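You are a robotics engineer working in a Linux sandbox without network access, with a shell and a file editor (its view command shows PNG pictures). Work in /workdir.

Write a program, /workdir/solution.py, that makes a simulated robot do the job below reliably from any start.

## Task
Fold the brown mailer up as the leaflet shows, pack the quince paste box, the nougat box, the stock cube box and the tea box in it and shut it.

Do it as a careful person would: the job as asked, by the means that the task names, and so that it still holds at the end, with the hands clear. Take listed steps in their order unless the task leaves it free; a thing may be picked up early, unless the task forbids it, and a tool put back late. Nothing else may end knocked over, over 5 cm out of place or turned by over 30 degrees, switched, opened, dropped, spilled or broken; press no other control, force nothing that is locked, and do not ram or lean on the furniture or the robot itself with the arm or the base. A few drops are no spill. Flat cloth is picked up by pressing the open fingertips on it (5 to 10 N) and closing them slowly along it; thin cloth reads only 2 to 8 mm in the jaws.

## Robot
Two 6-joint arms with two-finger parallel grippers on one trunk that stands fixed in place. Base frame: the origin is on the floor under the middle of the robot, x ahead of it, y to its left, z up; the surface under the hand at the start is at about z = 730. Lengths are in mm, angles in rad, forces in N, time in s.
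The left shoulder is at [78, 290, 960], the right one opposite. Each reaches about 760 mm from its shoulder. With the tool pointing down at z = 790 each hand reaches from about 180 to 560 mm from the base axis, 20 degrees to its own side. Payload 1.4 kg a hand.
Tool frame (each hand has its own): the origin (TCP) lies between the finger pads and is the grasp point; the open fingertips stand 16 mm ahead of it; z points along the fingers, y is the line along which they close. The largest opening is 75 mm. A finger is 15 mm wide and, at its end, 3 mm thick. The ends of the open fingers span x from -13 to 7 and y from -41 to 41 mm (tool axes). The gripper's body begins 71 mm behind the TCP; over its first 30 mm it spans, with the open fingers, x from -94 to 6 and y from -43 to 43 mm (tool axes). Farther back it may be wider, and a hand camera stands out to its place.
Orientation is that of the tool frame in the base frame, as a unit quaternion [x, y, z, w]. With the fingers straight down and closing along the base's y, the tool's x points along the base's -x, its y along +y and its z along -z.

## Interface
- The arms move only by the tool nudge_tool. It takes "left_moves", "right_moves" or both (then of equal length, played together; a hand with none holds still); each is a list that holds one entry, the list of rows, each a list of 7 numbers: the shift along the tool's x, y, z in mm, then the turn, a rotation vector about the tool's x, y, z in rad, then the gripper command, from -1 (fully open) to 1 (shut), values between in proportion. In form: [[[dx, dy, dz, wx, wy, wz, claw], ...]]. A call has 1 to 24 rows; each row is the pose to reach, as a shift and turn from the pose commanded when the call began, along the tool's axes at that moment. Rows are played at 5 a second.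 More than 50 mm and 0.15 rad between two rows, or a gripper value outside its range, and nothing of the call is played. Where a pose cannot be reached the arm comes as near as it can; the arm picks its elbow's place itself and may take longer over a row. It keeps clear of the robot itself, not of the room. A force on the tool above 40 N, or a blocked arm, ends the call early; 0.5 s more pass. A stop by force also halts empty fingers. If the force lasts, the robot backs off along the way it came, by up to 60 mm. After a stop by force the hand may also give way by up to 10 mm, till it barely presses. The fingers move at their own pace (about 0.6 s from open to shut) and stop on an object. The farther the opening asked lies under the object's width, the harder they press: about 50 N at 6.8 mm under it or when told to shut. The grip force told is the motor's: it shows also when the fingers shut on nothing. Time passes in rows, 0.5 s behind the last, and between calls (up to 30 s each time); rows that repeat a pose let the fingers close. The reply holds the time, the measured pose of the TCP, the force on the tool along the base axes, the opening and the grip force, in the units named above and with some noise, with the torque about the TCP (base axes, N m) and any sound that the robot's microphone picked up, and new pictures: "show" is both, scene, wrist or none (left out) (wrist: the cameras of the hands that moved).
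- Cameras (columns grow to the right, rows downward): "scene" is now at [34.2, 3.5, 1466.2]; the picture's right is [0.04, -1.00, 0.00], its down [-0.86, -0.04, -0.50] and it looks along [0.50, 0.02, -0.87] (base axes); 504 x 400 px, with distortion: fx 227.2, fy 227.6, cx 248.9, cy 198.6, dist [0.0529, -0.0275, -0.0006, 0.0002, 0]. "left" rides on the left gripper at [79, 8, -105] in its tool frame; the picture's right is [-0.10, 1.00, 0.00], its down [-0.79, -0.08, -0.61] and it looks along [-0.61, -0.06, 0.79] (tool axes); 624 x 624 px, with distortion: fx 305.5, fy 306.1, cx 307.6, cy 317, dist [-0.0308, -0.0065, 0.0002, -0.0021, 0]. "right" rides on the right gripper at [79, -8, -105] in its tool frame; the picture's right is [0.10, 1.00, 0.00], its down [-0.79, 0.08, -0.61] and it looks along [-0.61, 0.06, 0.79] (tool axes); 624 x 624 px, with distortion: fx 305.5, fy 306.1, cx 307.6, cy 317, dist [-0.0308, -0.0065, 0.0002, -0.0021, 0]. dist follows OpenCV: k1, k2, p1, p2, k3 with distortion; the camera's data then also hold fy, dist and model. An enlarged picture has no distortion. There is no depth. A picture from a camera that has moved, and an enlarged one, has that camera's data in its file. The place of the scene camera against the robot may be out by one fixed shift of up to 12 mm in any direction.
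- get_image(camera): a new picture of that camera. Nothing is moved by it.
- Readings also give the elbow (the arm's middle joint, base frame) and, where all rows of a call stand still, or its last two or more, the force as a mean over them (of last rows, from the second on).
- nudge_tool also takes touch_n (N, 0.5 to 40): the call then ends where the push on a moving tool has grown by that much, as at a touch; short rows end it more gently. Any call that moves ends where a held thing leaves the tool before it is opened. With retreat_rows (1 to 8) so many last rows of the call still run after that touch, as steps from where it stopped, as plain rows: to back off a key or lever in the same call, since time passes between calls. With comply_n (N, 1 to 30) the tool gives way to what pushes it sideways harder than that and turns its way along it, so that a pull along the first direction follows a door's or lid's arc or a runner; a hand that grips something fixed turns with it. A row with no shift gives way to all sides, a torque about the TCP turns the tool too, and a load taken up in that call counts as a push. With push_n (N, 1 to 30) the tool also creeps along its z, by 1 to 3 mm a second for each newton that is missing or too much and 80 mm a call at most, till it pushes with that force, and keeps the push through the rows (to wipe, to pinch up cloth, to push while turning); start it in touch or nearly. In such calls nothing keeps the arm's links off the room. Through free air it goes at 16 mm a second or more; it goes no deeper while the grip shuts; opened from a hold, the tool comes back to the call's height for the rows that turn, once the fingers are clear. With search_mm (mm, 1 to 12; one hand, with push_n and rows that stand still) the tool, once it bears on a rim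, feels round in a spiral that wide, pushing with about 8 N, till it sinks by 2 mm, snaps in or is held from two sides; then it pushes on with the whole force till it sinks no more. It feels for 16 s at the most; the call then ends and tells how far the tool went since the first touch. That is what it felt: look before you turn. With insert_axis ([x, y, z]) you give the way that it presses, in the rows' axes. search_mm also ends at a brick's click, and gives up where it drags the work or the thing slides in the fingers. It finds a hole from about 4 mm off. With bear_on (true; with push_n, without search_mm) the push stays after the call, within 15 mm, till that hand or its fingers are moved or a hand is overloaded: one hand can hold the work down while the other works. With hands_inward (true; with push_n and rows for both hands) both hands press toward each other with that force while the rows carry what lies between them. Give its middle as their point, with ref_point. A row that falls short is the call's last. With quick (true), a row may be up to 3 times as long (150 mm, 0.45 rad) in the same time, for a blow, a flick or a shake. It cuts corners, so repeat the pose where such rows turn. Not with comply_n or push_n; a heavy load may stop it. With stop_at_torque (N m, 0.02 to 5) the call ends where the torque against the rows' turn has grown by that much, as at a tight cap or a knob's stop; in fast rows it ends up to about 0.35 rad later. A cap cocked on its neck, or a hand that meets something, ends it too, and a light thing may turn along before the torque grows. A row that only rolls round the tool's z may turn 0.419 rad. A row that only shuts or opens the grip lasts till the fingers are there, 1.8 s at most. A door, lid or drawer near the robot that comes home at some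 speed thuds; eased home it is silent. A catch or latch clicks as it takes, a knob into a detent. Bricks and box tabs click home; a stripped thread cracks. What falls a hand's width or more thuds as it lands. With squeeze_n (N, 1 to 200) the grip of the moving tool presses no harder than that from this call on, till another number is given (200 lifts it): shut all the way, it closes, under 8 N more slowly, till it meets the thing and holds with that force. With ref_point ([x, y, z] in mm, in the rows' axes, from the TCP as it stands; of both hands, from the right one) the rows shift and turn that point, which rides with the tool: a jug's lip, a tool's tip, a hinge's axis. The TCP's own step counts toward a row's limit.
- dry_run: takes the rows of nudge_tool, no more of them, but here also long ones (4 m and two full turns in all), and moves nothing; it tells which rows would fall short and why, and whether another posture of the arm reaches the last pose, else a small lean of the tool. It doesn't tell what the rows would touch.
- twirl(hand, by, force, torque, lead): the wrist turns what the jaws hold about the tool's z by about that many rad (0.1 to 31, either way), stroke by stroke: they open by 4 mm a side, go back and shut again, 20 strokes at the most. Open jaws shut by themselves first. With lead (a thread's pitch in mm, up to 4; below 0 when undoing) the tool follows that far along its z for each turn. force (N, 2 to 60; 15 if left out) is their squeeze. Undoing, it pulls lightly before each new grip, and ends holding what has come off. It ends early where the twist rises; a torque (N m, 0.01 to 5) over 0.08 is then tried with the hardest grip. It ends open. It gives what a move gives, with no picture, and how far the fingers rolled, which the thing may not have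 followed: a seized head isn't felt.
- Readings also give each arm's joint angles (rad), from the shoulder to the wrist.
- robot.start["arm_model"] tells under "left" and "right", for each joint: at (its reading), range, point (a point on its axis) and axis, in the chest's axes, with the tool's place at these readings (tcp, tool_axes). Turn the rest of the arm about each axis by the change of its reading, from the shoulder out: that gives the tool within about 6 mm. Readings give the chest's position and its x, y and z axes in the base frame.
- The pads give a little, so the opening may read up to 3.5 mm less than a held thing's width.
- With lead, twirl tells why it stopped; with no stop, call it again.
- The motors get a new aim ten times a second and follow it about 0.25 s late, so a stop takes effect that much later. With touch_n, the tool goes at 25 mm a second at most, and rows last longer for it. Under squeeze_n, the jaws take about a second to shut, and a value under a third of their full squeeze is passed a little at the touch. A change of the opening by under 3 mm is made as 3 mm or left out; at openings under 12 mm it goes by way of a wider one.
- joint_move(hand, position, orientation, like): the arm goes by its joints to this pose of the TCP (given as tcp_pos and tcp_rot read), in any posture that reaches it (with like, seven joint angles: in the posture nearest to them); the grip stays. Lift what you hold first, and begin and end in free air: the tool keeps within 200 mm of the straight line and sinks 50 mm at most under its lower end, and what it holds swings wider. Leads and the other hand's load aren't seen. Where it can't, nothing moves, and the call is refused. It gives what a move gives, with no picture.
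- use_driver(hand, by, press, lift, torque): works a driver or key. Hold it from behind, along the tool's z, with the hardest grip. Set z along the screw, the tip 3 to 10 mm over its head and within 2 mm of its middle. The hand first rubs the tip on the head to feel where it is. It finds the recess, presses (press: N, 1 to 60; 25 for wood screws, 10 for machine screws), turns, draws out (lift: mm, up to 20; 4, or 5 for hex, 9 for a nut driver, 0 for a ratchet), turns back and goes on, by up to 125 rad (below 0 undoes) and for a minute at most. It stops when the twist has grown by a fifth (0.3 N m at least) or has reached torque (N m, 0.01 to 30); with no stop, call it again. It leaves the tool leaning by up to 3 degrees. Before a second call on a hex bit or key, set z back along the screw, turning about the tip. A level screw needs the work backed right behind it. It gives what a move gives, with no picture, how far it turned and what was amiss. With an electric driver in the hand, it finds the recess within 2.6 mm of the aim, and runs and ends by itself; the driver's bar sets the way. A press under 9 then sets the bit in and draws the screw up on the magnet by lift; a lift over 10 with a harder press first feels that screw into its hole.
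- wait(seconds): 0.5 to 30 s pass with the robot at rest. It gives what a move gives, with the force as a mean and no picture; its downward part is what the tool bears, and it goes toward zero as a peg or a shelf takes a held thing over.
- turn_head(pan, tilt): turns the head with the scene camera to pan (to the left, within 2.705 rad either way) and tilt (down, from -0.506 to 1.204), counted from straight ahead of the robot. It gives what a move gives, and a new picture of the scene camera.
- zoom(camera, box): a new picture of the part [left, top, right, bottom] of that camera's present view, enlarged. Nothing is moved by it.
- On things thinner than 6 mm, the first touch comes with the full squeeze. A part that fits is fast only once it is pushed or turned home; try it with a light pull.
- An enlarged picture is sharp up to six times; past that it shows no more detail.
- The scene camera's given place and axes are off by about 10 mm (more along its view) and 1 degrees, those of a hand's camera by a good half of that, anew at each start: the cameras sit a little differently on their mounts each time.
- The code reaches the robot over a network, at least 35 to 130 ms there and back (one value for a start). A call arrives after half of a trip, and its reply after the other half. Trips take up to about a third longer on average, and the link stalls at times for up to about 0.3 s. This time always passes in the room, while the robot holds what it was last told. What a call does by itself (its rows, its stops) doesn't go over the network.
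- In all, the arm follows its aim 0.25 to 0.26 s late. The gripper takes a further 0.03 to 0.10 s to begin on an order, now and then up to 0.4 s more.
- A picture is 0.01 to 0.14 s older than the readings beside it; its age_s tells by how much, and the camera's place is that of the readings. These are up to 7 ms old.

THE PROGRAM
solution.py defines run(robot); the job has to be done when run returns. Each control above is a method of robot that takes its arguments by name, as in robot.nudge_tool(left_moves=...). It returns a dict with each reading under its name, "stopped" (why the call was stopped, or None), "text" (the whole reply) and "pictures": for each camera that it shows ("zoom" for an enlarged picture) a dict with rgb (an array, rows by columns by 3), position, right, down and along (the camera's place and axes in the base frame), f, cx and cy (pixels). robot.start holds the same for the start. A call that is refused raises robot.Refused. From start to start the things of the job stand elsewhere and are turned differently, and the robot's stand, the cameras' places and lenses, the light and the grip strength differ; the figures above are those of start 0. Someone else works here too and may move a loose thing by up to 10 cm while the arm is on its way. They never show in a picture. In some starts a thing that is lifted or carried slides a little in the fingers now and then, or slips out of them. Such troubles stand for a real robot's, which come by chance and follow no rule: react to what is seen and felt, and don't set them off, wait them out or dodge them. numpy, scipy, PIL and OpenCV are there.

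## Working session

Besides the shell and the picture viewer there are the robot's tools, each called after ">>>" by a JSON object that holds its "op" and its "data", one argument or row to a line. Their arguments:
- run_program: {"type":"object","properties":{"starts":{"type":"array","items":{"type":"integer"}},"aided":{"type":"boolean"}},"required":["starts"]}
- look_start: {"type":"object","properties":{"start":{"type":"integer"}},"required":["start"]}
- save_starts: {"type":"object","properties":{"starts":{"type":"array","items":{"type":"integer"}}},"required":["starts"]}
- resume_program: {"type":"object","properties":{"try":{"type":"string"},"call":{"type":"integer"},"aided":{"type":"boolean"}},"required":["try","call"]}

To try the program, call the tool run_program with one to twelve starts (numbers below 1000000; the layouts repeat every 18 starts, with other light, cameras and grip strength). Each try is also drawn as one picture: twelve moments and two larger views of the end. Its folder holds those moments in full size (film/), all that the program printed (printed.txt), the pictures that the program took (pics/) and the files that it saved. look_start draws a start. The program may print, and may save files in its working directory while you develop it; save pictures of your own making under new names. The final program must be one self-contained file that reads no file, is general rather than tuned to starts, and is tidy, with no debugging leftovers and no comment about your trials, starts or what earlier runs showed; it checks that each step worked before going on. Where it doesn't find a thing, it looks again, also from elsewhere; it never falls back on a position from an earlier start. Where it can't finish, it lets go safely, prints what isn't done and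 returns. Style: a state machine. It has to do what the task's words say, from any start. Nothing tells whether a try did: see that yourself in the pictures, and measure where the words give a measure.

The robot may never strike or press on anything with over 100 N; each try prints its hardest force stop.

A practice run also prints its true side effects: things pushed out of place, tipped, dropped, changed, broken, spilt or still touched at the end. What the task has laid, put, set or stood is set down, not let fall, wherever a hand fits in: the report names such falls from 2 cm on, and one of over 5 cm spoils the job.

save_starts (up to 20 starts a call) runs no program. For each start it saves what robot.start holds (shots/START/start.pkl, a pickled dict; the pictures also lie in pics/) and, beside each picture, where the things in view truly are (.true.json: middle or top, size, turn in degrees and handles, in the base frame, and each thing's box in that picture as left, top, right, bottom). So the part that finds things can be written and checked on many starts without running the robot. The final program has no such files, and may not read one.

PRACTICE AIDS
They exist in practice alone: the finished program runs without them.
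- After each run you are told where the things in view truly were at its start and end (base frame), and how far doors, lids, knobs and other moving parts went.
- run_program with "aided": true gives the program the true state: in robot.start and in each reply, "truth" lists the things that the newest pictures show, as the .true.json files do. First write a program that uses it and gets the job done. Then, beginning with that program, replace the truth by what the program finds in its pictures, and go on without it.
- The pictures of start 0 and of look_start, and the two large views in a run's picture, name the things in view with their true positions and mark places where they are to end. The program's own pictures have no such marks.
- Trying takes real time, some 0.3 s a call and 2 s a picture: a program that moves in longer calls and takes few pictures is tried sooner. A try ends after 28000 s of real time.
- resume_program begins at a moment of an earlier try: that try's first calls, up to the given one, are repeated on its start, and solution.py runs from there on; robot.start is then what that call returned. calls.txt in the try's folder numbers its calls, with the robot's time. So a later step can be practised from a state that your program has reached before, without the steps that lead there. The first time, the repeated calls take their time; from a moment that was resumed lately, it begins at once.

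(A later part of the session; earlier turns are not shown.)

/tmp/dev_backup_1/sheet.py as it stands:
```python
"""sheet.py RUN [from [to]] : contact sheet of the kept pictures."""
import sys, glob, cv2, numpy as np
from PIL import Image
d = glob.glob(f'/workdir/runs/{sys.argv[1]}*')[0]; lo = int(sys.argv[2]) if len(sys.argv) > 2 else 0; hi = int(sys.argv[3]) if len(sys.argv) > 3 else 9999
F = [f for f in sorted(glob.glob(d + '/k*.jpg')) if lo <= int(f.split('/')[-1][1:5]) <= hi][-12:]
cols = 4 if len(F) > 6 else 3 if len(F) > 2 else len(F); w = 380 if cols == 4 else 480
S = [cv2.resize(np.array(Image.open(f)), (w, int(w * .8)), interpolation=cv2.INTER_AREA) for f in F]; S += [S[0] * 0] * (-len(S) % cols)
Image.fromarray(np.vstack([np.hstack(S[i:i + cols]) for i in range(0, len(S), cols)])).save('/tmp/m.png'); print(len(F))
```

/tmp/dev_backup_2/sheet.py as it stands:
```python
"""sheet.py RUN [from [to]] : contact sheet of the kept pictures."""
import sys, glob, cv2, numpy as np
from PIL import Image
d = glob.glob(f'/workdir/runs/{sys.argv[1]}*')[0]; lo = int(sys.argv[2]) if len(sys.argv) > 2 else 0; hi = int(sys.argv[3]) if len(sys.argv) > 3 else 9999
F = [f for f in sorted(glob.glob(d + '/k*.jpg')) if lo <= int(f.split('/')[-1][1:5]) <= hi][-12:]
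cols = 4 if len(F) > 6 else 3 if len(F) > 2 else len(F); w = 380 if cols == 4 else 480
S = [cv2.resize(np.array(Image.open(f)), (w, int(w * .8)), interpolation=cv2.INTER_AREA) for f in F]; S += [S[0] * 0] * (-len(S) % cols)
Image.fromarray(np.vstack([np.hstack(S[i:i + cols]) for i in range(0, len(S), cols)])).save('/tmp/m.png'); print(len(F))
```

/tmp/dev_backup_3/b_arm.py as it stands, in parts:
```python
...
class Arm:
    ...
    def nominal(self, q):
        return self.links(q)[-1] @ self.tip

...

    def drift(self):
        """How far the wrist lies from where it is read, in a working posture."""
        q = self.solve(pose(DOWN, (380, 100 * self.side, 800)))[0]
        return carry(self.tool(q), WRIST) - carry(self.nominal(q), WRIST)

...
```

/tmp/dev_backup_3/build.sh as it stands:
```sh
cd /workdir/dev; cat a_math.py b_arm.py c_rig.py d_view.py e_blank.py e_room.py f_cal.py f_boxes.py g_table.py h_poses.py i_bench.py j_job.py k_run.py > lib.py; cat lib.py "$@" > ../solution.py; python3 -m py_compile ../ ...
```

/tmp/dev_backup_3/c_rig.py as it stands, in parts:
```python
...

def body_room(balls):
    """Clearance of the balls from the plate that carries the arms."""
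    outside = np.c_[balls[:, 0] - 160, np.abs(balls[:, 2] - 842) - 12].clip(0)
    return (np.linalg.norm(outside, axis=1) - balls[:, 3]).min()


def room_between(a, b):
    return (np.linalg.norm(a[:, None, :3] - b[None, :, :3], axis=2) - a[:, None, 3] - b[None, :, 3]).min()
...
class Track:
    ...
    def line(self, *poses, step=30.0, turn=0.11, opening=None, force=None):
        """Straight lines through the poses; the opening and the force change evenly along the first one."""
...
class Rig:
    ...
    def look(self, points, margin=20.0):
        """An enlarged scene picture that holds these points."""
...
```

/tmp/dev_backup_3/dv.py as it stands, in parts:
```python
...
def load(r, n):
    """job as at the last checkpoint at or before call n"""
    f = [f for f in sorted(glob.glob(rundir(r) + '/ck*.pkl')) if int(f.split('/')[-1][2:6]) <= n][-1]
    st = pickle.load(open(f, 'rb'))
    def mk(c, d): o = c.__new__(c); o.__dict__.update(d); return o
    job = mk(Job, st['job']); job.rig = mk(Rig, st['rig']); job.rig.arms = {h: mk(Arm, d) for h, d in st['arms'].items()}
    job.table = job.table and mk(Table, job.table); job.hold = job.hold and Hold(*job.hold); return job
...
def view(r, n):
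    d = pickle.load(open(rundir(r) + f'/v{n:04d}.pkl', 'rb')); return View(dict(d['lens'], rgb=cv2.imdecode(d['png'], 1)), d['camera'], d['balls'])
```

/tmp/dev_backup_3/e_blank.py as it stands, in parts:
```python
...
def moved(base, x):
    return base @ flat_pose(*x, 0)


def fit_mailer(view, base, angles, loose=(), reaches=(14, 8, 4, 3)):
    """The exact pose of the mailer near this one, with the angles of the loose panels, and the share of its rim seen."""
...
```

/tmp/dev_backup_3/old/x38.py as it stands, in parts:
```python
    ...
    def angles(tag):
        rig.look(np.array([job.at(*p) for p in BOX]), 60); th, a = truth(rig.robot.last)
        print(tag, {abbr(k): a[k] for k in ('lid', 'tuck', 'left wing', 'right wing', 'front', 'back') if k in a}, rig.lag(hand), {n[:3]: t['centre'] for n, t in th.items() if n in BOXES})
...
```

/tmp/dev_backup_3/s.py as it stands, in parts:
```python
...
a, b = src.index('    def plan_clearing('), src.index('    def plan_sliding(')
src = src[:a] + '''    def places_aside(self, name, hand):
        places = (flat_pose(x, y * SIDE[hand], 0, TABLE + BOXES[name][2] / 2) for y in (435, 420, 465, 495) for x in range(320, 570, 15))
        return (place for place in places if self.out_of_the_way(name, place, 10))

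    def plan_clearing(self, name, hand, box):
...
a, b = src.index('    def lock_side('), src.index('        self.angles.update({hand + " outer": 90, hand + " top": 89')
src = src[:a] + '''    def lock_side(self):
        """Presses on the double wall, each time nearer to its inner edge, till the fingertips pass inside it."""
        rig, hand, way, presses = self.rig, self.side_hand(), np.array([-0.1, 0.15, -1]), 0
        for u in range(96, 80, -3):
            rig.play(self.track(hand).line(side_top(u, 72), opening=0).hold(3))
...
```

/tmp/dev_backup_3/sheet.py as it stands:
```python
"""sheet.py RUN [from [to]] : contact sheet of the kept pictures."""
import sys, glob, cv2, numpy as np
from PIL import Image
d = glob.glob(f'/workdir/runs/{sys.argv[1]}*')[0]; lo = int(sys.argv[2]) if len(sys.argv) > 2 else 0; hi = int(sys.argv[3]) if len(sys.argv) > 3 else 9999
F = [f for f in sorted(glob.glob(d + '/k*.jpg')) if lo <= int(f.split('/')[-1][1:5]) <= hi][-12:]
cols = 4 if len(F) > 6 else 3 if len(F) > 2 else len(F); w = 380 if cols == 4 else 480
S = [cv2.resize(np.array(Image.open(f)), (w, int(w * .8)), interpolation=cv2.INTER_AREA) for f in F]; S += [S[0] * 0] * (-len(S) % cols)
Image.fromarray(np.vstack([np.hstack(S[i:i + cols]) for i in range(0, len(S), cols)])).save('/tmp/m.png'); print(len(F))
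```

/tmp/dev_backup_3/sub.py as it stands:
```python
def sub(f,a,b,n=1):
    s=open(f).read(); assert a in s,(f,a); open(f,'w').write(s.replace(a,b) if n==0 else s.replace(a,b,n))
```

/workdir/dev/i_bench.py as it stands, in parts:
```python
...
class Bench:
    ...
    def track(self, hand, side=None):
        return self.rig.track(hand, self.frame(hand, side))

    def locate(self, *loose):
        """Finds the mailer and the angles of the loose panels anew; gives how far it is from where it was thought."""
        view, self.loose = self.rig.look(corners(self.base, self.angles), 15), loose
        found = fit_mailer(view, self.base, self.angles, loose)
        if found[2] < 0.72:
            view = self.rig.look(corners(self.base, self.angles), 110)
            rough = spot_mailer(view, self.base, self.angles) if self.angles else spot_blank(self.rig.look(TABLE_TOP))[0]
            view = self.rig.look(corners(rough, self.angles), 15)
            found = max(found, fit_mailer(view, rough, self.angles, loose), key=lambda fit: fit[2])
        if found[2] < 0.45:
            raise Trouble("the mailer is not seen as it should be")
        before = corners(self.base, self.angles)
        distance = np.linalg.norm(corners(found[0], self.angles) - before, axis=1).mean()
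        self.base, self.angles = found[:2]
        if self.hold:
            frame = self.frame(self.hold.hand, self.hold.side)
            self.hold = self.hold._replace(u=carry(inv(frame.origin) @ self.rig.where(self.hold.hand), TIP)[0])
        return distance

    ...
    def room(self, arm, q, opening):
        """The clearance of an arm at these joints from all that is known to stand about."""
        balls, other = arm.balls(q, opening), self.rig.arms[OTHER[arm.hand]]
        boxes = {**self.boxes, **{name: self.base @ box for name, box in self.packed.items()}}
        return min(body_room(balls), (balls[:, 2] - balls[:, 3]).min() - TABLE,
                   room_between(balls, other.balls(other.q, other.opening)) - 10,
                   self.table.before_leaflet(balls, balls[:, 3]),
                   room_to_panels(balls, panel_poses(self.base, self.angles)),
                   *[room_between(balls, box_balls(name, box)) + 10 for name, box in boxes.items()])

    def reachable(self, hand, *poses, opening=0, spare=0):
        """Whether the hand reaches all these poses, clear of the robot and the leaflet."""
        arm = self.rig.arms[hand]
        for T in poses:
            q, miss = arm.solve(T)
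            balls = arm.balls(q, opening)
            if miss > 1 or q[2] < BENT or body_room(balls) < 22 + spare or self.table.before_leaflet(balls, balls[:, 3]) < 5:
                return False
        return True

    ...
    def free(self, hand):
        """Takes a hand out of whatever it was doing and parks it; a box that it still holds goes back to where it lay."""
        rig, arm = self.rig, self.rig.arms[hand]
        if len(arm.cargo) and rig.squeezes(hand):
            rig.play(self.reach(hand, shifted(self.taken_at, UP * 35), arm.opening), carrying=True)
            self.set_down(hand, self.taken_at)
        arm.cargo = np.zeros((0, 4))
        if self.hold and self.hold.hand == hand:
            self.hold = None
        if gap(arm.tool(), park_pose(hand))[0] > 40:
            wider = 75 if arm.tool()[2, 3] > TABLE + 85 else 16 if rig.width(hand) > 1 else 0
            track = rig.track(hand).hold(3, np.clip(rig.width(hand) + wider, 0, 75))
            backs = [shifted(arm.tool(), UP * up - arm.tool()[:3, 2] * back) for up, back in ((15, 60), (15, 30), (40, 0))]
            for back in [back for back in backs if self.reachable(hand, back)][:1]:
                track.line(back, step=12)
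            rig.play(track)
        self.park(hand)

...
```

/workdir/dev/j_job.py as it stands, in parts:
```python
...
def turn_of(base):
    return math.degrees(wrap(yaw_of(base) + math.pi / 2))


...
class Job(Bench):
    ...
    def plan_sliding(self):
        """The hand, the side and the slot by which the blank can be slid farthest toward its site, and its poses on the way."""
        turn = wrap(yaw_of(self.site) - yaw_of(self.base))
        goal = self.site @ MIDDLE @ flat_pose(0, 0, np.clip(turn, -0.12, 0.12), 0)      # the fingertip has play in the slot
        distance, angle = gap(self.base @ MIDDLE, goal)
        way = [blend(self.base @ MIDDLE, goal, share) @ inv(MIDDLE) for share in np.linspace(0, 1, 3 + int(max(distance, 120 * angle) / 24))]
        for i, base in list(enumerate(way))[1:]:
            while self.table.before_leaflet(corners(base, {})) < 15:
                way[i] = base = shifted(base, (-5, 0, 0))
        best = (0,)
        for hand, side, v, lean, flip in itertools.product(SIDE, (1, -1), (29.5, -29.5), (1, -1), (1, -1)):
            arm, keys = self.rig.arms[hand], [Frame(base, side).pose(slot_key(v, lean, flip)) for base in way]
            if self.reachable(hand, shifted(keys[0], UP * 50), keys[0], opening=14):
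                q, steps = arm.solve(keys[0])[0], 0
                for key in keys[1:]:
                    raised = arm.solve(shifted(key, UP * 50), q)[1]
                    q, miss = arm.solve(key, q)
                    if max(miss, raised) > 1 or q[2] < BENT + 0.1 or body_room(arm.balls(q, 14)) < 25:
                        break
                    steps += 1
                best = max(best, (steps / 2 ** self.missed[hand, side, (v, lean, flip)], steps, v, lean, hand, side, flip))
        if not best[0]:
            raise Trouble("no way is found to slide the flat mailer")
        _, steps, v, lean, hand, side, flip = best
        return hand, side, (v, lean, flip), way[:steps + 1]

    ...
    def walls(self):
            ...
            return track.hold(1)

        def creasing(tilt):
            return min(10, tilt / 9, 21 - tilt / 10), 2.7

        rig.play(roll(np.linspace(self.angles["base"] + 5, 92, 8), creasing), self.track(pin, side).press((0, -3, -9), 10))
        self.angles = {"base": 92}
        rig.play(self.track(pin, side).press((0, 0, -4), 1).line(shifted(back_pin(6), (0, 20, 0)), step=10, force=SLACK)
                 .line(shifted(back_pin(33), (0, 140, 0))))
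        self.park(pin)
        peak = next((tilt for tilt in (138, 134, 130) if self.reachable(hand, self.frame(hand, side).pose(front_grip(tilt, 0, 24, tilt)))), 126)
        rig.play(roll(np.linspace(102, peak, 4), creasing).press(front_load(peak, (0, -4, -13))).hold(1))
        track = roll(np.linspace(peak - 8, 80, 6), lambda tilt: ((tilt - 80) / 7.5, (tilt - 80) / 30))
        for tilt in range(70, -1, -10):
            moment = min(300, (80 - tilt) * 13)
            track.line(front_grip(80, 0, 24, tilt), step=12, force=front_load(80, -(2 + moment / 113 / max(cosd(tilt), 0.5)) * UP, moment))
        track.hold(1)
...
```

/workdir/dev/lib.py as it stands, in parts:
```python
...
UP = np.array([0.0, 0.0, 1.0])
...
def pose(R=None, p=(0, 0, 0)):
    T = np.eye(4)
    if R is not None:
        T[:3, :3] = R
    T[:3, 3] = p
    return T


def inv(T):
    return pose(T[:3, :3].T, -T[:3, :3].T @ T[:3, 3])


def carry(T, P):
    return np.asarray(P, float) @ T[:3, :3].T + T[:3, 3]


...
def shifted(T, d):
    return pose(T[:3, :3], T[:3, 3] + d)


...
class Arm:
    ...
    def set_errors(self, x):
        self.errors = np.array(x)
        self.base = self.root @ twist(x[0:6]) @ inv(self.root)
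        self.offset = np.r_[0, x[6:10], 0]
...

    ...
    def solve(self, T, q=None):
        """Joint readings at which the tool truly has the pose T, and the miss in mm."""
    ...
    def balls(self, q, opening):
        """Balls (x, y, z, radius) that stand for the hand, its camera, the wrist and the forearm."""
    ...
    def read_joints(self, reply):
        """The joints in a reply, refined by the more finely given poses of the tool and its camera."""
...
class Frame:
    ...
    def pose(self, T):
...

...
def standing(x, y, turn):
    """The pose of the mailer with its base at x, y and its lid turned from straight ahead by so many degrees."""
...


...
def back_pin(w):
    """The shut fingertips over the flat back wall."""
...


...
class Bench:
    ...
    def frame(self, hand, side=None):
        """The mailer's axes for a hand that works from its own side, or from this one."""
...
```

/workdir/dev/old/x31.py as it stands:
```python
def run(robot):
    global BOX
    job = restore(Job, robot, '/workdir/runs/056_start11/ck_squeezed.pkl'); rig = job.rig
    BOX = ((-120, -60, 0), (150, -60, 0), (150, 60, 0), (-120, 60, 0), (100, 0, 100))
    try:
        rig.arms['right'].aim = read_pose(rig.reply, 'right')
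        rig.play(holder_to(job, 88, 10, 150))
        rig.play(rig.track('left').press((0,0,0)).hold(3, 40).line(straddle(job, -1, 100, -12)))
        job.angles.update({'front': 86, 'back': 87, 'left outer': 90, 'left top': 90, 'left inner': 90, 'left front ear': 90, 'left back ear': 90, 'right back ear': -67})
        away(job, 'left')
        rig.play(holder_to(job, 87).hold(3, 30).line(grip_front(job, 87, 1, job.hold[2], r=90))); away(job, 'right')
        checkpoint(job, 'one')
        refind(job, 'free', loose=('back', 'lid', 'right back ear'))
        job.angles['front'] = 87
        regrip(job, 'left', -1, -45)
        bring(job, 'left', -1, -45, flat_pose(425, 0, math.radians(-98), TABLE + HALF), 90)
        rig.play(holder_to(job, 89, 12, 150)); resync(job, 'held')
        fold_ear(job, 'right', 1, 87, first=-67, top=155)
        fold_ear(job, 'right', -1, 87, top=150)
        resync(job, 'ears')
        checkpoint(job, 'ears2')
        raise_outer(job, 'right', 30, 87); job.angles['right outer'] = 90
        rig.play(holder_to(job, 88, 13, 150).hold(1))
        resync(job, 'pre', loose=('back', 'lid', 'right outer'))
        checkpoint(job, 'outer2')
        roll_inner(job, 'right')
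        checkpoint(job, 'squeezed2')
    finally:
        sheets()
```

```bash
cd /workdir/dev; awk '/== roll_side/,/== lock_side/' ../runs/137_start57/log.txt | cut -c1-240 | grep -v agree | sed -n '14,70p' | sed 's/l:0 w=[0-9.]*\/[0-9]* lag=\[[^]]*\] F=\[[^]]*\]//'; cat > t.py <<'EOF'
from dv import *
job = load('137_start58', 156)
arm = job.rig.arms['right']; F = job.frame('right', job.side)
q = arm.q
for T in (shifted(back_pin(6), (0, 20, 0)), shifted(back_pin(20), (0, 80, 0)), shifted(back_pin(33), (0, 140, 0))):
    q, miss = arm.solve(F.pose(T), q); b = arm.balls(q, 0)
    out = np.c_[b[:, 0] - 160, np.abs(b[:, 2] - 842) - 12].clip(0); r = np.linalg.norm(out, axis=1) - b[:, 3]
    print(q, miss, r.min(), r.argmin(), len(b), b[r.argmin()], F.pose(T)[:3, 3])
EOF
python3 t.py
```

```text
[145]   squeeze_side l:5 w=29.7/0 lag=[-2 -2 -2] F=[ 2  3 -1] r:0 w=2.1/54 lag=[-4  0 -3] F=[-2  0 11]
[146]   locate [433.3 -11.4] turn -2.4 d=2.7 share=0.82 back=99 lid=-35 | true [434.0, -3.0, 733.0] -92.0 1 front=87 Lbe=90 Lfe=90 Linner=101 Louter=90 Ltop=78
== lock_side call 146 t=300 cpu=12
== roll_side call 206 t=398 cpu=14
[207]   straddle_side  r:24 w=29.1/0 lag=[ 8 -2 23] F=[ 5 -7 22]
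== squeeze_side call 207 t=404 cpu=14
[208]   squeeze_side  r:4 w=24.6/0 lag=[ 3  0 33] F=[ 4 -7 19]
!! squeeze_side Trouble('the fingers are not astride the right side wall') squeeze_side:1843
[209] FAIL [422.0, 13.0, 731.0] -94.0 0 front=88 Lfe=90 Linner=87 Louter=90 Ltop=92 Rbe=90 Rfe=90 Rinner=2 Router=90 Rtop=99
== recover call 209 t=405 cpu=14
[213]   free r:10 w=40.8/0 lag=[ 2  1 -1] F=[1 1 0]
[214]   park r:13 w=74.7/0 lag=[-1 -2 -1] F=[-1 -2  0]
[218]   locate [419.6  -5.7] turn -4.6 d=0.1 share=0.62 right outer=75 back=75 lid=-6 | true [422.0, 13.0, 731.0] -94.0 0 back=88 front=88 Lbe=90 Lfe=90 Linner=87 Louter=90 Ltop=92 Rfe=85
[219]   recover_side l:2 w=2.1/54 lag=[-2 -2 -3] F=[ 3  3 14]
[222]   locate [419.5  -5.5] turn -4.7 d=0.3 share=0.64 right outer=75 back=75 lid=-6 | true [422.0, 13.0, 732.0] -94.0 0 back=88 front=88 Lbe=90 Lfe=90 Linner=87 Louter=90 Ltop=92 Rfe=85
== catch_side call 222 t=418 cpu=17
[223]   approach  r:10 w=0.0/41 lag=[-1 -2 -2] F=[ 0 -1  1]
[224]   stand_side  r:15 w=0.0/42 lag=[-5 -2  2] F=[ 0  0 -1]
[225]   stand_side l:2 w=2.1/54 lag=[-1 -2 -3] F=[ 3  1 12] r:0 w=0.0/42 lag=[-5 -2  2] F=[ 1  0 -1]
[228]   locate [418.7 -12.1] turn -4.7 d=6.7 share=0.58 back=70 lid=0 | true [421.0, 13.0, 732.0] -94.0 0 front=88 Lfe=90 Linner=87 Louter=90 Ltop=92 Rfe=86 Rinner=2 Router=60 Rtop=62
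== roll_side call 228 t=426 cpu=18
[229]   straddle_side  r:24 w=29.1/0 lag=[ 0 -6 23] F=[ 4 -6 23]
== squeeze_side call 229 t=432 cpu=18
[230]   squeeze_side  r:4 w=25.8/0 lag=[-5 -4 33] F=[ 4 -8 21]
!! squeeze_side Trouble('the fingers are not astride the right side wall') squeeze_side:1843
[231] FAIL [421.0, 13.0, 731.0] -94.0 0 front=88 Lfe=90 Linner=87 Louter=90 Ltop=92 Rbe=91 Rfe=91 Rinner=8 Router=59 Rtop=102
== recover call 231 t=433 cpu=18
[235]   free r:10 w=42.0/0 lag=[ 1  1 -1] F=[-2  2 -1]
[236]   park r:13 w=75.0/0 lag=[ 0 -1 -1] F=[ 0  0 -1]
[240]   locate [418.9  -5.5] turn -4.7 d=0.3 share=0.60 right outer=75 back=75 lid=-6 | true [421.0, 13.0, 731.0] -94.0 0 back=88 front=88 Lbe=90 Lfe=90 Linner=87 Louter=90 Ltop=92 Rfe=85
[241]   recover_side l:2 w=2.1/54 lag=[-1 -2 -3] F=[ 0  1 13]
[244]   locate [418.8  -5.5] turn -4.7 d=0.1 share=0.61 right outer=75 back=75 lid=-6 | true [421.0, 13.0, 732.0] -94.0 0 back=88 front=88 Lbe=90 Lfe=90 Linner=87 Louter=90 Ltop=92 Rfe=85
== catch_side call 244 t=445 cpu=20
[245]   approach  r:11 w=38.1/0 lag=[ 1 -2 -2] F=[ 0 -2  1]
[247]   straddle_side  r:31 w=29.4/1 lag=[-11   2  -3] F=[-3  2  2]
== squeeze_side call 247 t=457 cpu=20
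[248]   squeeze_side  r:4 w=26.7/1 lag=[-16   3   6] F=[-1 -3  3]
[249]   squeeze_side  r:4 w=21.9/1 lag=[-19   4   8] F=[ 0 -3  2]
[250]   squeeze_side  r:4 w=20.4/14 lag=[-21   5   8] F=[-4 -1  4]
[251]   squeeze_side  r:4 w=17.7/16 lag=[-22   5   9] F=[-3  0  4]
[252]   squeeze_side  r:4 w=15.0/22 lag=[-22   5   9] F=[-2  0  2]
[253]   squeeze_side  r:17 w=13.8/6 lag=[-17   5   7] F=[-1 -1  1]
[254]   squeeze_side  r:4 w=18.9/0 lag=[-14   5   7] F=[ 0 -2  1]
[255]   squeeze_side  r:4 w=16.5/5 lag=[-15   5   7] F=[-3  1  2]
   <256> heard: click, click | stopped in row 2 (right hand): the held thing left the tool; the commanded pose is now the measured one
[259]   squeeze_side  r:4 w=13.5/0 lag=[-14   5   5] F=[-3  1  0]
[260]   squeeze_side  r:5 w=29.4/0 lag=[-1  1 -1] F=[-3  2 -1]
[263]   locate [419.5   9.7] turn -4.9 d=15.0 share=0.76 back=75 lid=-6 | true [420.0, 9.0, 733.0] -94.0 1 front=89 Lfe=90 Linner=87 Louter=90 Ltop=92 Rbe=90 Rfe=90 Rinner=98 Router=90 Rtop=81
== lock_side call 263 t=478 cpu=21
[ 0.69  0.78  2.23 -0.68  1.14  1.22] 0.001286371544511355 64.42776078216714 28 36 [241.38   6.9  816.9   18.  ] [340.62  59.16 748.11]
[ 0.58  0.64  2.45 -0.73  1.07  1.14] 6.117312725597654e-05 44.18521122952467 28 36 [222.18 -50.52 829.51  18.  ] [321.62   2.25 762.11]
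[ 0.44  0.51  2.63 -0.72  0.98  1.01] 9.75077085391855e-05 24.98781193122096 28 36 [ 202.99 -107.93  841.34   18.  ] [302.62 -54.67 775.11]
```

```bash
cd /workdir/dev; cat > t.py <<'EOF'
from dv import *
import copy
def rooms(arm, q, w):
    nom = copy.copy(arm); nom.set_errors(np.zeros(22)); out = []
    for a in (arm, nom):
        b = a.balls(q, w); o = np.c_[b[:, 0] - 160, np.abs(b[:, 2] - 842) - 12].clip(0); r = np.linalg.norm(o, axis=1) - b[:, 3]
        out.append((round(r.min()), int(r.argmin()), b[r.argmin()].round()))
    return out
for n in (175, 194, 213):
    job = load('137_start58', n); arm = job.rig.arms['right']; q = arm.read_joints(job.rig.reply)
    print(n, q, arm.low, arm.high, job.rig.reply['right_elbow'], rooms(arm, q, 0)); print(job.rig.reply['text'][-400:])
b = arm.balls(q, 0); print(b[-8:])
EOF
python3 t.py; sed -n 158,166p ../runs/137_start58/calls.txt | cut -c1-200; ls ../runs/137_start58/k01[5-9]*
```

```text
175 [ 0.46  0.52  2.63 -0.73  0.98  1.02] [-2.58 -1.54  0.03 -1.54  0.03 -2.06] [3.02 2.06 3.05 1.54 3.11 2.06] [195.1, -233.0, 1188.9] [(24, 28, array([ 202., -103.,  841.,   18.])), (12, 28, array([ 190., -105.,  846.,   18.]))]
ght hand out of reach, approached as far as the arm can: row 1 (row 1: the arm would meet the robot's body; short by 39.0 mm and 0.0 rad)
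left joints allow a turn about the tool's z of: [2.443, -1.745]
right joints allow a turn about the tool's z of: [0.873, 0.0]
chest position: [-0.0, 0.2, 960.1]
chest axes: [[1.0, 0.0, 0.0001], [0.0, 1.0, 0.0], [-0.0001, 0.0, 1.0]]
head pan, tilt: [0.042, 1.052]
194 [ 0.46  0.52  2.63 -0.73  0.98  1.02] [-2.58 -1.54  0.03 -1.54  0.03 -2.06] [3.02 2.06 3.05 1.54 3.11 2.06] [195.1, -233.0, 1188.9] [(24, 28, array([ 202., -103.,  841.,   18.])), (12, 28, array([ 190., -105.,  846.,   18.]))]
88.9]
right hand out of reach, approached as far as the arm can: row 1 (row 1: the arm would meet the robot's body; short by 24.0 mm and 0.0 rad)
left joints allow a turn about the tool's z of: [2.443, -1.745]
right joints allow a turn about the tool's z of: [1.047, 0.0]
chest position: [0.1, 0.2, 960.1]
chest axes: [[1.0, 0.0, 0.0], [0.0, 1.0, 0.0], [0.0, 0.0, 1.0]]
head pan, tilt: [0.042, 1.052]
213 [ 0.46  0.52  2.63 -0.73  0.98  1.02] [-2.58 -1.54  0.03 -1.54  0.03 -2.06] [3.02 2.06 3.05 1.54 3.11 2.06] [194.9, -233.1, 1189.0] [(24, 28, array([ 202., -103.,  841.,   18.])), (12, 28, array([ 190., -104.,  846.,   18.]))]
89.0]
right hand out of reach, approached as far as the arm can: row 1 (row 1: the arm would meet the robot's body; short by 24.0 mm and 0.0 rad)
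left joints allow a turn about the tool's z of: [2.443, -1.745]
right joints allow a turn about the tool's z of: [1.047, 0.0]
chest position: [0.1, 0.2, 960.1]
chest axes: [[1.0, 0.0, 0.0], [0.0, 1.0, 0.0], [0.0, 0.0, 1.0]]
head pan, tilt: [0.042, 1.052]
[[ 201.84 -102.97  841.2    18.  ]
 [ 334.55 -164.71  912.52   38.  ]
 [ 353.73 -154.98  930.44   38.  ]
 [ 265.19 -199.89  944.02   48.  ]
 [ 304.87 -179.77  936.86   38.  ]
 [ 251.12 -207.01 1005.05   48.  ]
 [ 237.05 -214.14 1066.08   48.  ]
 [ 222.99 -221.27 1127.11   48.  ]]
158 268.8 s nudge_tool
159 271.3 s nudge_tool
160 272.7 s nudge_tool
161 273.5 s joint_move
162 274.3 s joint_move
163 275.1 s nudge_tool
164 275.9 s joint_move
165 276.6 s joint_move
166 277.4 s nudge_tool
../runs/137_start58/k0152_lift.jpg
../runs/137_start58/k0156_lift.jpg
../runs/137_start58/k0175_walls.jpg
../runs/137_start58/k0194_recover.jpg
```

View /workdir/runs/137_start58/k0175_walls.jpg

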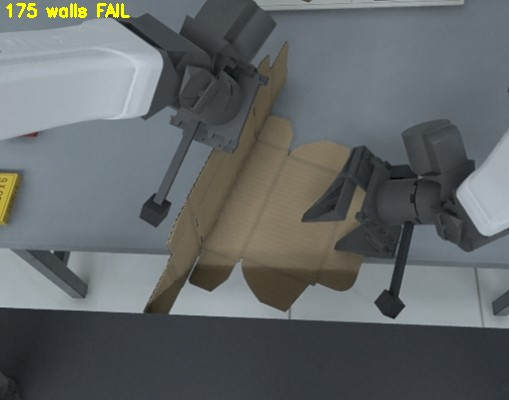

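```bash
cd /workdir/dev; grep -a "locate" ../runs/137_start57/log.txt | cut -c1-150 | sed -n 8,34p; python3 sheet.py 137_start57 140 222
```

```text
[82]   locate [400.5 171.7] turn -103.7 d=0.2 share=0.92  | true [399.0, 170.0, 732.0] 167.0 0 
[86]   locate [399.8 171.3] turn -103.6 d=0.7 share=0.79 base=25 | true [397.0, 165.0, 754.0] 167.0 24 back=24 Router=2
[97]   locate [402.7 175.9] turn -103.2 d=5.5 share=0.71 back=62 lid=1 | true [401.0, 175.0, 731.0] 167.0 0 back=63 front=92
[100]   locate [439.7 104.6] turn -35.0 d=5.4 share=0.75 back=64 lid=0 | true [439.0, 104.0, 732.0] -124.0 0 back=63 front=60
[107]   locate [448.6 103.7] turn -33.4 d=9.8 share=0.79 base=-4 back=73 lid=-1 | true [447.0, 103.0, 736.0] -123.0 4 front=62
[109]   locate [449.1 103.9] turn -33.3 d=0.5 share=0.73 base=-4 back=73 lid=-1 | true [447.0, 103.0, 736.0] -123.0 4 back=68 front=62 Rbe=-77
[114]   locate [427.4   0.8] turn -0.2 d=2.6 share=0.81 back=76 lid=2 | true [428.0, 0.0, 733.0] -90.0 2 back=77 front=90 Rbe=-60
[121]   locate [428.8  -0.4] turn -1.1 d=2.8 share=0.79 back=73 lid=3 | true [429.0, -2.0, 734.0] -90.0 3 back=74 front=91 Lbe=88 Lfe=85
[125]   locate [430.7  -8.4] turn -2.3 d=9.2 share=0.73 left outer=18 left inner=-3 back=74 lid=2 | true [431.0, -8.0, 734.0] -92.0 2 back=74 front=84
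[128]   locate [431.1 -10. ] turn -2.6 d=1.8 share=0.78 back=100 lid=-38 | true [432.0, -9.0, 732.0] -92.0 1 front=86 Lbe=91 Lfe=92 Linner=4 Louter=90
[146]   locate [433.3 -11.4] turn -2.4 d=2.7 share=0.82 back=99 lid=-35 | true [434.0, -3.0, 733.0] -92.0 1 front=87 Lbe=90 Lfe=90 Linner=101 Louter=9
[177]   locate [431.3  -3.5] turn -2.3 d=8.3 share=0.63 back=95 lid=-29 | true [432.0, -4.0, 731.0] -92.0 0 Lfe=90 Ltop=93
[179]   locate [431.2  -3.9] turn -2.3 d=0.5 share=0.73 back=98 lid=-34 | true [432.0, -4.0, 731.0] -92.0 0 back=88 front=87 Lbe=90 Lfe=90 Linner=87 L
[186]   locate [422.3   1. ] turn -7.7 d=2.9 share=0.67 back=98 lid=-44 | true [423.0, 1.0, 732.0] -97.0 0 back=88 front=89 Lbe=90 Lfe=90 Linner=87 Lo
[195]   locate [424.9   4.8] turn -6.1 d=6.1 share=0.68 back=92 lid=-30 | true [425.0, 4.0, 732.0] -96.0 0 front=90 Lbe=90 Lfe=90 Linner=87 Louter=90 
[201]   locate [420.3   0.9] turn -5.3 d=5.8 share=0.58 right outer=20 right inner=-0 back=86 lid=-23 | true [422.0, 10.0, 733.0] -95.0 2 front=90 Lbe
[206]   locate [420.3   0.1] turn -5.2 d=0.8 share=0.54 back=84 lid=-20 | true [422.0, 11.0, 733.0] -95.0 2 front=90 Lfe=90 Linner=87 Louter=90 Ltop=9
[218]   locate [419.6  -5.7] turn -4.6 d=0.1 share=0.62 right outer=75 back=75 lid=-6 | true [422.0, 13.0, 731.0] -94.0 0 back=88 front=88 Lbe=90 Lfe=
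[222]   locate [419.5  -5.5] turn -4.7 d=0.3 share=0.64 right outer=75 back=75 lid=-6 | true [422.0, 13.0, 732.0] -94.0 0 back=88 front=88 Lbe=90 Lfe=
[228]   locate [418.7 -12.1] turn -4.7 d=6.7 share=0.58 back=70 lid=0 | true [421.0, 13.0, 732.0] -94.0 0 front=88 Lfe=90 Linner=87 Louter=90 Ltop=92 
[240]   locate [418.9  -5.5] turn -4.7 d=0.3 share=0.60 right outer=75 back=75 lid=-6 | true [421.0, 13.0, 731.0] -94.0 0 back=88 front=88 Lbe=90 Lfe=
[244]   locate [418.8  -5.5] turn -4.7 d=0.1 share=0.61 right outer=75 back=75 lid=-6 | true [421.0, 13.0, 732.0] -94.0 0 back=88 front=88 Lbe=90 Lfe=
[263]   locate [419.5   9.7] turn -4.9 d=15.0 share=0.76 back=75 lid=-6 | true [420.0, 9.0, 733.0] -94.0 1 front=89 Lfe=90 Linner=87 Louter=90 Ltop=92
[281]   locate [422.5   2.4] turn 27.6 d=3.7 share=0.85 back=89 lid=1 | true [423.0, 2.0, 731.0] -62.0 0 Lbe=90 Lfe=90 Linner=87 Louter=90 Ltop=92 Rfe
[284]   locate [422.6   2.5] turn 27.5 d=0.2 share=0.83 lid=1 | true [423.0, 2.0, 731.0] -62.0 0 Lbe=90 Lfe=90 Linner=87 Louter=90 Ltop=92 Rfe=90
[289]   locate [422.5   2.5] turn 27.4 d=0.3 share=1.00 lid=1 | true [423.0, 2.0, 731.0] -62.0 0 back=89 front=89 Lbe=90 Lfe=90 Linner=87 Louter=90 Lt
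[295]   locate [422.6   2.4] turn 27.6 d=0.1 share=0.84 lid=1 | true [423.0, 2.0, 731.0] -62.0 0 Lbe=90 Linner=87 Louter=90 Ltop=92
10
```

View /tmp/m.png

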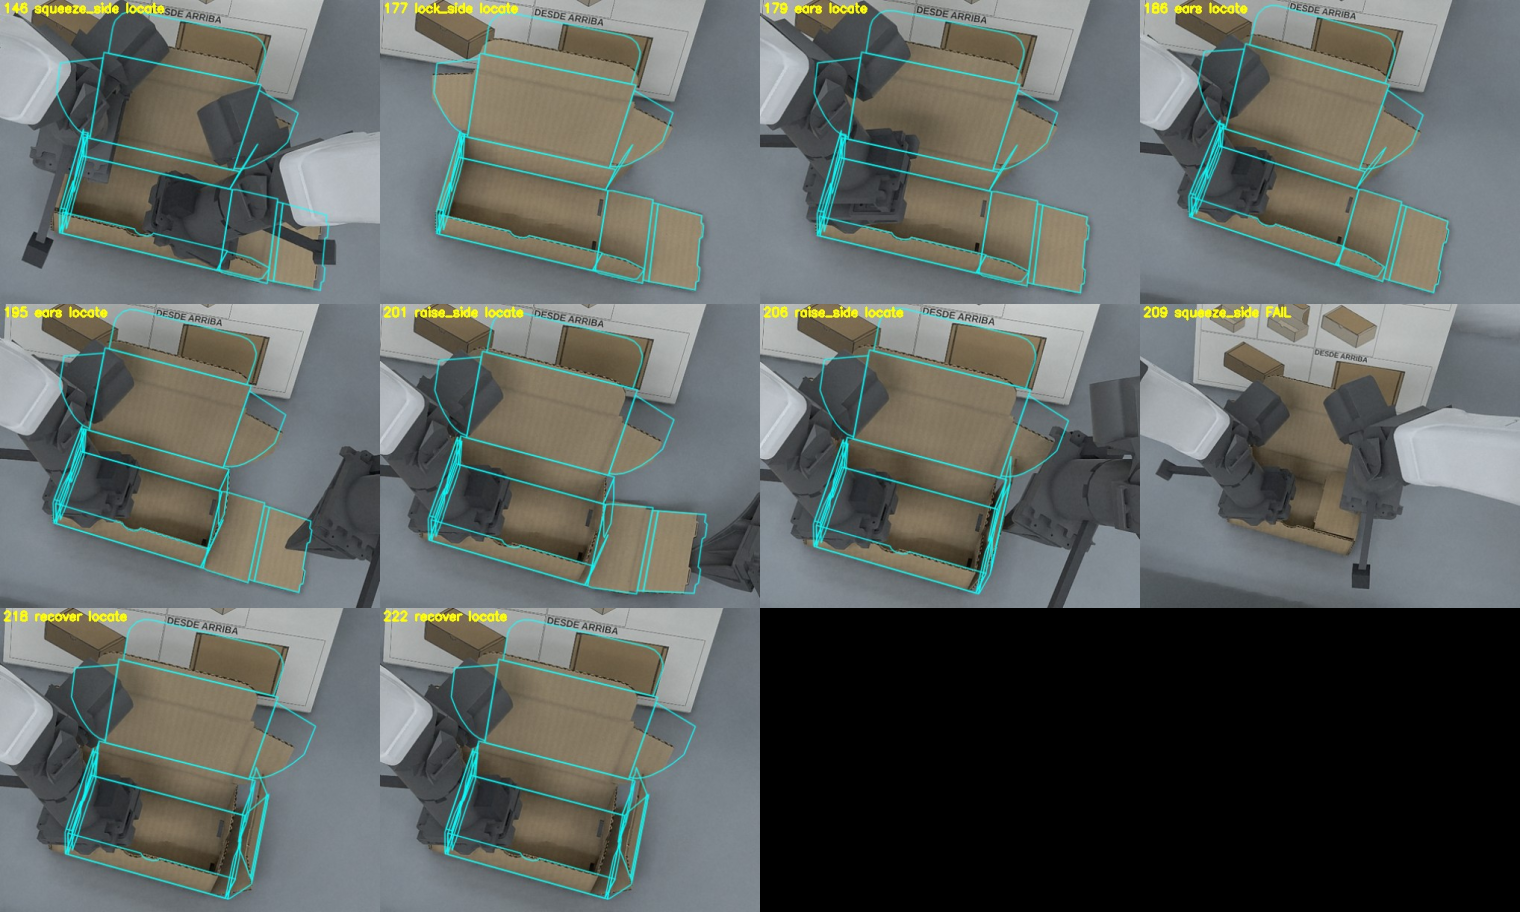

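```bash
cd /workdir/dev; sed -n 100,193p e_blank.py; cat d_view.py
```

```text
    good = ~np.any([covered(mask, at + d * n) for d in (1.2, 3, 6, 9)], 0) & covered(mask, at - 3 * n)
    twin = np.arange(len(at)) ^ 1
    good &= ~(good[twin] & (((at[twin] - at) * n).sum(1) > 0))
    good &= view.inside(at) & ((P - camera[:3, 3]) @ camera[:3, 2] > 20) & view.in_sight(P)
    return np.flatnonzero(good), at[good], n[good]


def find_rim(view, camera, poses, reach):
    """Where the mailer's rim shows within reach pixels of its expected place, and how many points were looked for."""
    chosen, at, n = expected_rim(view, camera, poses)
    s = np.arange(-reach - 3, reach + 3.01, 0.5)
    profile = sample(view.warmth, at[:, None] + s[None, :, None] * n[:, None])
    fall, s = profile[:, :-4] - profile[:, 4:], s[2:-2]
    k = np.argmax((fall * (1 - 0.3 * (s / (reach + 2)) ** 2))[:, 4:-4], 1) + 4
    i, around = np.arange(len(at)), np.arange(-4, 5)
    weight = np.clip(fall[i[:, None], k[:, None] + around] - 0.4 * fall[i, k][:, None], 1e-6, None)
    edge = at + (s[k] + (weight * around * 0.5).sum(1) / weight.sum(1))[:, None] * n
    card, beside = sample(view.grey, edge - 3 * n), sample(view.grey, edge + 3 * n)
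    good = view.inside(edge) & (fall[i, k] > 0.1 * card + 3) & (beside > 0.55 * card)
    return (chosen[good], edge[good], n[good]), len(chosen)


def rim_misses(view, camera, poses, rim):
    chosen, edge, n = rim
    return ((view.project(edge_points(poses, chosen), camera) - edge) * n).sum(1)


def fit_rim(view, model, spread, reaches):
    """Fits model(x) -> (camera, panel poses) to the rim, x being expected within spread of zero.

    Gives x, the rim found and its share of the rim looked for."""
    x = np.zeros(len(spread))
    for reach in reaches:
        rim, wanted = find_rim(view, *model(x), reach)
        if len(rim[0]) < 25:
            return x, tuple(part[:0] for part in rim), 0.0
        x = least_squares(lambda x: np.r_[rim_misses(view, *model(x), rim), x / spread * reach / 8], x,
                          loss="cauchy", f_scale=reach / 6, x_scale=spread, max_nfev=12).x
    good = np.abs(rim_misses(view, *model(x), rim)) < 1.2
    return x, tuple(part[good] for part in rim), good.sum() / wanted


def blank_mask(points_per_mm, centre, size, yaw=0.0):
    """The flat blank turned by yaw about a point of it that lies mid-picture; rows follow x."""
    mask = np.zeros((size, size), "u1")
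    for _, _, _, outline in PANELS.values():
        xy = (np.array(outline) - centre) @ rot([0, 0, yaw])[:2, :2].T * points_per_mm + size // 2
        cv2.fillPoly(mask, [xy[:, ::-1].round().astype("i4")], 1)
    return mask


def spot_blank(view):
    """The rough pose of the flat blank, searched for over the whole table, and how well it matches."""
    x, y = np.arange(-200, 1100, 5.0), np.arange(-900, 900, 5.0)
    card = view.from_above(view.likeness("card"), x, y, TABLE + 2 * HALF)
    best = (-1e9,)
    for yaw in np.radians(np.arange(0, 360, 4)):
        mask = blank_mask(0.2, BLANK_MIDDLE, 111, yaw)
        pattern = (2.0 * mask - cv2.dilate(mask, np.ones((11, 11), "u1"))).astype("f4")
        _, score, _, (j, i) = cv2.minMaxLoc(cv2.matchTemplate(card, pattern, cv2.TM_CCORR))
        best = max(best, (score / mask.sum(), x[i + 55], y[j + 55], yaw))
    return flat_pose(*best[1:], TABLE + HALF) @ pose(None, (*-BLANK_MIDDLE, 0)), best[0]


def moved(base, x):
    return base @ flat_pose(*x, 0)


def fit_mailer(view, base, angles, loose=(), reaches=(14, 8, 4, 3)):
    """The exact pose of the mailer near this one, with the angles of the loose panels, and the share of its rim seen."""
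    def state(x):
        return moved(base, x[:3]), {**angles, **{name: angles.get(name, 0) + d for name, d in zip(loose, x[3:])}}

    x, _, share = fit_rim(view, lambda x: (view.camera, panel_poses(*state(x))), np.r_[30, 30, 0.2, [10] * len(loose)], reaches)
    return *state(x), share


def spot_mailer(view, base, angles):
    """The rough pose of the partly folded mailer within about 130 mm and 40 degrees of this one."""
    card = cv2.resize(view.likeness("card"), None, fx=0.25, fy=0.25, interpolation=cv2.INTER_AREA)
    for turns, reach in ((np.arange(-40, 41, 8), 130), (np.arange(-8, 9, 2), 30)):
        middle = edge_points(panel_poses(base, angles)).mean(0)
        scale = (view.project(middle + np.eye(3)[:2]) - view.project(middle)).T / 4      # pixels per mm along x and y
        border, best = int(reach * np.abs(scale).max()) + 1, (-np.inf,)
        padded = cv2.copyMakeBorder(card, *[border] * 4, cv2.BORDER_CONSTANT, value=0)
        for turn in turns:
            turned = hinge(middle, UP, math.radians(turn)) @ base
            mask = draw_mailer(view, view.camera, panel_poses(turned, angles)).astype("f4")
            mask = cv2.resize(mask, card.shape[::-1], interpolation=cv2.INTER_AREA)
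            pattern = 2 * mask - cv2.dilate(mask, np.ones((9, 9), "u1"))
            _, score, _, at = cv2.minMaxLoc(cv2.matchTemplate(padded, pattern, cv2.TM_CCORR))
            best = max(best, (score / (mask.sum() + 1), turn, at, turned), key=lambda found: found[0])
        base = shifted(best[3], np.r_[np.linalg.solve(scale, np.subtract(best[2], border)), 0])
    return base

# ---------------------------------------------------------------- pictures

TINTS = {"card": (0.20, 0.305), "quince paste box": (0.56, 0.07), "nougat box": (-0.19, -0.26),
         "stock cube box": (0.18, 1.0), "tea box": (-0.29, 0.29)}   # log red/green, log green/blue against the table


def project(lens, camera, P):
    X = (np.asarray(P, float) - camera[:3, 3]) @ camera[:3, :3]
    z = np.maximum(X[..., 2], 5)
    x, y = X[..., 0] / z, X[..., 1] / z
    if lens.get("dist") is not None:
        k1, k2, p1, p2, k3 = lens["dist"]
        r = np.minimum(x * x + y * y, 2.5)
        g = 1 + r * (k1 + r * (k2 + r * k3))
        x, y = x * g + 2 * p1 * x * y + p2 * (r + 2 * x * x), y * g + p1 * (r + 2 * y * y) + 2 * p2 * x * y
    return np.stack([x * lens["f"] + lens["cx"], y * lens.get("fy", lens["f"]) + lens["cy"]], -1)


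def sample(image, xy):
    return map_coordinates(image, [xy[..., 1], xy[..., 0]], order=1, mode="nearest")


class View:
    """A picture with the true pose of its camera."""

    def __init__(self, picture, camera, balls=np.zeros((0, 4)), white=None):
        self.lens = {k: picture[k] for k in ("f", "fy", "cx", "cy", "dist") if k in picture}
        self.rgb, self.camera, self.balls = picture["rgb"], camera, balls
        self.height, self.width = self.rgb.shape[:2]
        smooth = cv2.GaussianBlur(self.rgb.astype("f4"), (0, 0), 0.7)
        self.grey, self.warmth = smooth.mean(2), smooth[..., 0] - smooth[..., 2]
        logs = np.log(smooth + 4)
        self.chroma = logs[..., :2] - logs[..., 1:]
        self.white = white

    def project(self, P, camera=None):
        return project(self.lens, self.camera if camera is None else camera, P)

    def inside(self, xy, border=3):
        x, y = xy[..., 0], xy[..., 1]
        return (x > border) & (x < self.width - 1 - border) & (y > border) & (y < self.height - 1 - border)

    def in_sight(self, P):
        """Which of the points are neither behind an arm or the arms' plate nor seen close beside them."""
        eye = self.camera[:3, 3]
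        rays, to = P - eye, self.balls[:, :3] - eye
        rays /= np.linalg.norm(rays, axis=1)[:, None]
        past_plate = (eye[0] + rays[:, 0] * (854 - eye[2]) / rays[:, 2] > 180) | (eye[0] > 180)
        return ((to * to).sum(1) - (rays @ to.T) ** 2 > (self.balls[:, 3] + 5) ** 2).all(1) & past_plate

    def balance(self):
        """The tint of the table: that of the least warm of the not too dark pixels round the picture's middle."""
        if self.white is None:
            around = self.grey > 0.6 * np.median(self.grey)
            around[self.height // 5:-self.height // 5, self.width // 5:-self.width // 5] = False
            chroma = self.chroma[::3, ::3][around[::3, ::3]]
            chroma = chroma[chroma.sum(1) < np.percentile(chroma.sum(1), 18) + 0.22]
            self.white = np.median(chroma, 0)
        return self.white

    def likeness(self, name):
        """Per pixel, 1 for the tint of this thing and 0 for colourless or other tints."""
        tint, chroma = np.array(TINTS[name], "f4"), self.chroma - self.balance()
        size = np.linalg.norm(tint)
        along = chroma @ tint / size ** 2
        across = np.abs(chroma[..., 0] * tint[1] - chroma[..., 1] * tint[0]) / size
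        if name == "card":
            fits = np.clip((2.1 - along) / 0.3, 0, 1) * np.clip((0.144 - across) / 0.05, 0, 1)
        else:
            fits = np.clip((0.1 + 0.15 * size * along - across) / 0.05, 0, 1)
        return (np.clip((along - 0.35) / 0.3, 0, 1) * fits).astype("f4")

    def from_above(self, image, x, y, z, yaw=0.0):
        """The image laid on a level plane; rows follow x and columns y, both turned by yaw."""
        X, Y = np.meshgrid(x, y, indexing="ij")
        xy = self.project(np.stack([X, Y, np.full(X.shape, z)], -1) @ rot([0, 0, yaw]).T).astype("f4")
        return cv2.remap(image, xy[..., 0], xy[..., 1], cv2.INTER_LINEAR)
```

```bash
cd /workdir/dev; grep -n "body_room" *.py | grep -v "^lib\|^t.py\|^s\|^fake\|^v1"; cat > /tmp/e.py <<'EOF'
from sub import sub
sub('e_blank.py', """    def state(x):
        return moved(base, x[:3]), {**angles, **{name: angles.get(name, 0) + d for name, d in zip(loose, x[3:])}}
""", """    limits = {"back": (-5, 92), "lid": (-20, 180) if "tuck" in loose else (-5, 5)}

    def state(x):
        found = {name: np.clip(angles.get(name, 0) + d, *limits.get(name, (-180, 180))) for name, d in zip(loose, x[3:])}
        return moved(base, x[:3]), {**angles, **found}
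""")
sub('i_bench.py', """        found = fit_mailer(view, self.base, self.angles, loose)
        if found[2] < 0.72:
""", """        self.angles.update({"lid": 0} if "lid" in loose else {})
        found = fit_mailer(view, self.base, self.angles, loose)
        for back in self.angles["back"] + np.array([-9, 9]) if "back" in loose and found[2] < 0.88 else ():
            found = max(found, fit_mailer(view, self.base, {**self.angles, "back": min(back, 89)}, loose), key=lambda fit: fit[2])
        if found[2] < 0.72:
""")
sub('b_arm.py', """    def drift(self):
""", """    def body_room(self, q, opening):
        \"\"\"Clearance from the plate that carries the arms, in truth and as the robot reckons it from its readings.\"\"\"
        balls = self.balls(q, opening)
        read = carry(self.nominal(q) @ inv(self.tool(q)), balls[:, :3])
        outside = [np.c_[P[:, 0] - 160, np.abs(P[:, 2] - 842) - 12].clip(0) for P in (balls, read)]
        return (np.linalg.norm(outside, axis=2) - balls[:, 3] + [[0], [5]]).min()

    def drift(self):
""")
sub('c_rig.py', '''def body_room(balls):
    """Clearance of the balls from the plate that carries the arms."""
    outside = np.c_[balls[:, 0] - 160, np.abs(balls[:, 2] - 842) - 12].clip(0)
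    return (np.linalg.norm(outside, axis=1) - balls[:, 3]).min()


''', '')
sub('i_bench.py', "return min(body_room(balls), (balls", "return min(arm.body_room(q, opening), (balls")
sub('i_bench.py', "or body_room(balls) < 22 + spare or", "or arm.body_room(q, opening) < 22 + spare or")
sub('j_job.py', "or body_room(arm.balls(q, 14)) < 25:", "or arm.body_room(q, 14) < 25:")
sub('j_job.py', ".line(shifted(back_pin(33), (0, 140, 0))))", ".line(shifted(back_pin(33), (-35, 140, 0))))")
sub('i_bench.py', """            backs = [shifted(arm.tool(), UP * up - arm.tool()[:3, 2] * back) for up, back in ((15, 60), (15, 30), (40, 0))]
""", """            if arm.body_room(arm.q, arm.opening) < 22:
                track.line(shifted(arm.tool(), (25, 0, 0)), step=12)
            tool = arm.tool(track.q)
            backs = [shifted(tool, UP * up - tool[:3, 2] * back) for up, back in ((15, 60), (15, 30), (40, 0))]
""")
EOF
PYTHONPATH=. python3 /tmp/e.py; sh build.sh; cat > t.py <<'EOF'
from dv import *
import time
job = load('137_start58', 175); arm = job.rig.arms['right']; q = arm.read_joints(job.rig.reply); print(arm.body_room(q, 0))
t = time.time(); [arm.balls(q, 0) for _ in range(100)]; t1 = time.time(); [arm.body_room(q, 0) for _ in range(100)]; print(t1 - t, time.time() - t1)
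job = load('137_start57', 121)
job.base = standing(430.7, -8.4, -2.3); job.angles.update({'left outer': 89, 'left top': 7, 'left inner': 6, 'left front ear': 90, 'left back ear': 90, 'back': 74, 'lid': 2})
def step(n, **upd):
    job.angles.update({k.replace('_', ' '): v for k, v in upd.items()})
    job.rig.look = lambda *a: view('137_start57', n); job.hold = None
    job.locate('back', 'lid'); print(n, job.base[:2, 3], round(turn_of(job.base), 1), round(job.angles['back']), round(job.angles['lid']), fit_mailer(job.rig.look(), job.base, job.angles, ('back', 'lid'))[2])
step(128); step(146, left_outer=90, left_top=85, left_inner=95)
EOF
python3 t.py; grep -a "^\[12[89]\]\|^\[146\]" ../runs/137_start57/log.txt | cut -c1-220
```

```text
c_rig.py:8:def body_room(balls):
i_bench.py:84:        return min(body_room(balls), (balls[:, 2] - balls[:, 3]).min() - TABLE,
i_bench.py:96:            if miss > 1 or q[2] < BENT or body_room(balls) < 22 + spare or self.table.before_leaflet(balls, balls[:, 3]) < 5:
j_job.py:179:                    if max(miss, raised) > 1 or q[2] < BENT + 0.1 or body_room(arm.balls(q, 14)) < 25:
18.85353769463333
0.014482975006103516 0.04180598258972168
128 [431.04  -9.92] -2.5 79 2 0.8260869565217391
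146 [433.27 -10.17] -2.5 80 -5 0.8222222222222222
[128]   locate [431.1 -10. ] turn -2.6 d=1.8 share=0.78 back=100 lid=-38 | true [432.0, -9.0, 732.0] -92.0 1 front=86 Lbe=91 Lfe=92 Linner=4 Louter=90 Ltop=7
[129]   straddle_side l:24 w=27.9/2 lag=[ -4 -15 -12] F=[ 0 -1  2] r:0 w=2.1/53 lag=[ 1 -3 -3] F=[-1 -1 12]
[146]   locate [433.3 -11.4] turn -2.4 d=2.7 share=0.82 back=99 lid=-35 | true [434.0, -3.0, 733.0] -92.0 1 front=87 Lbe=90 Lfe=90 Linner=101 Louter=90 Ltop=78
```

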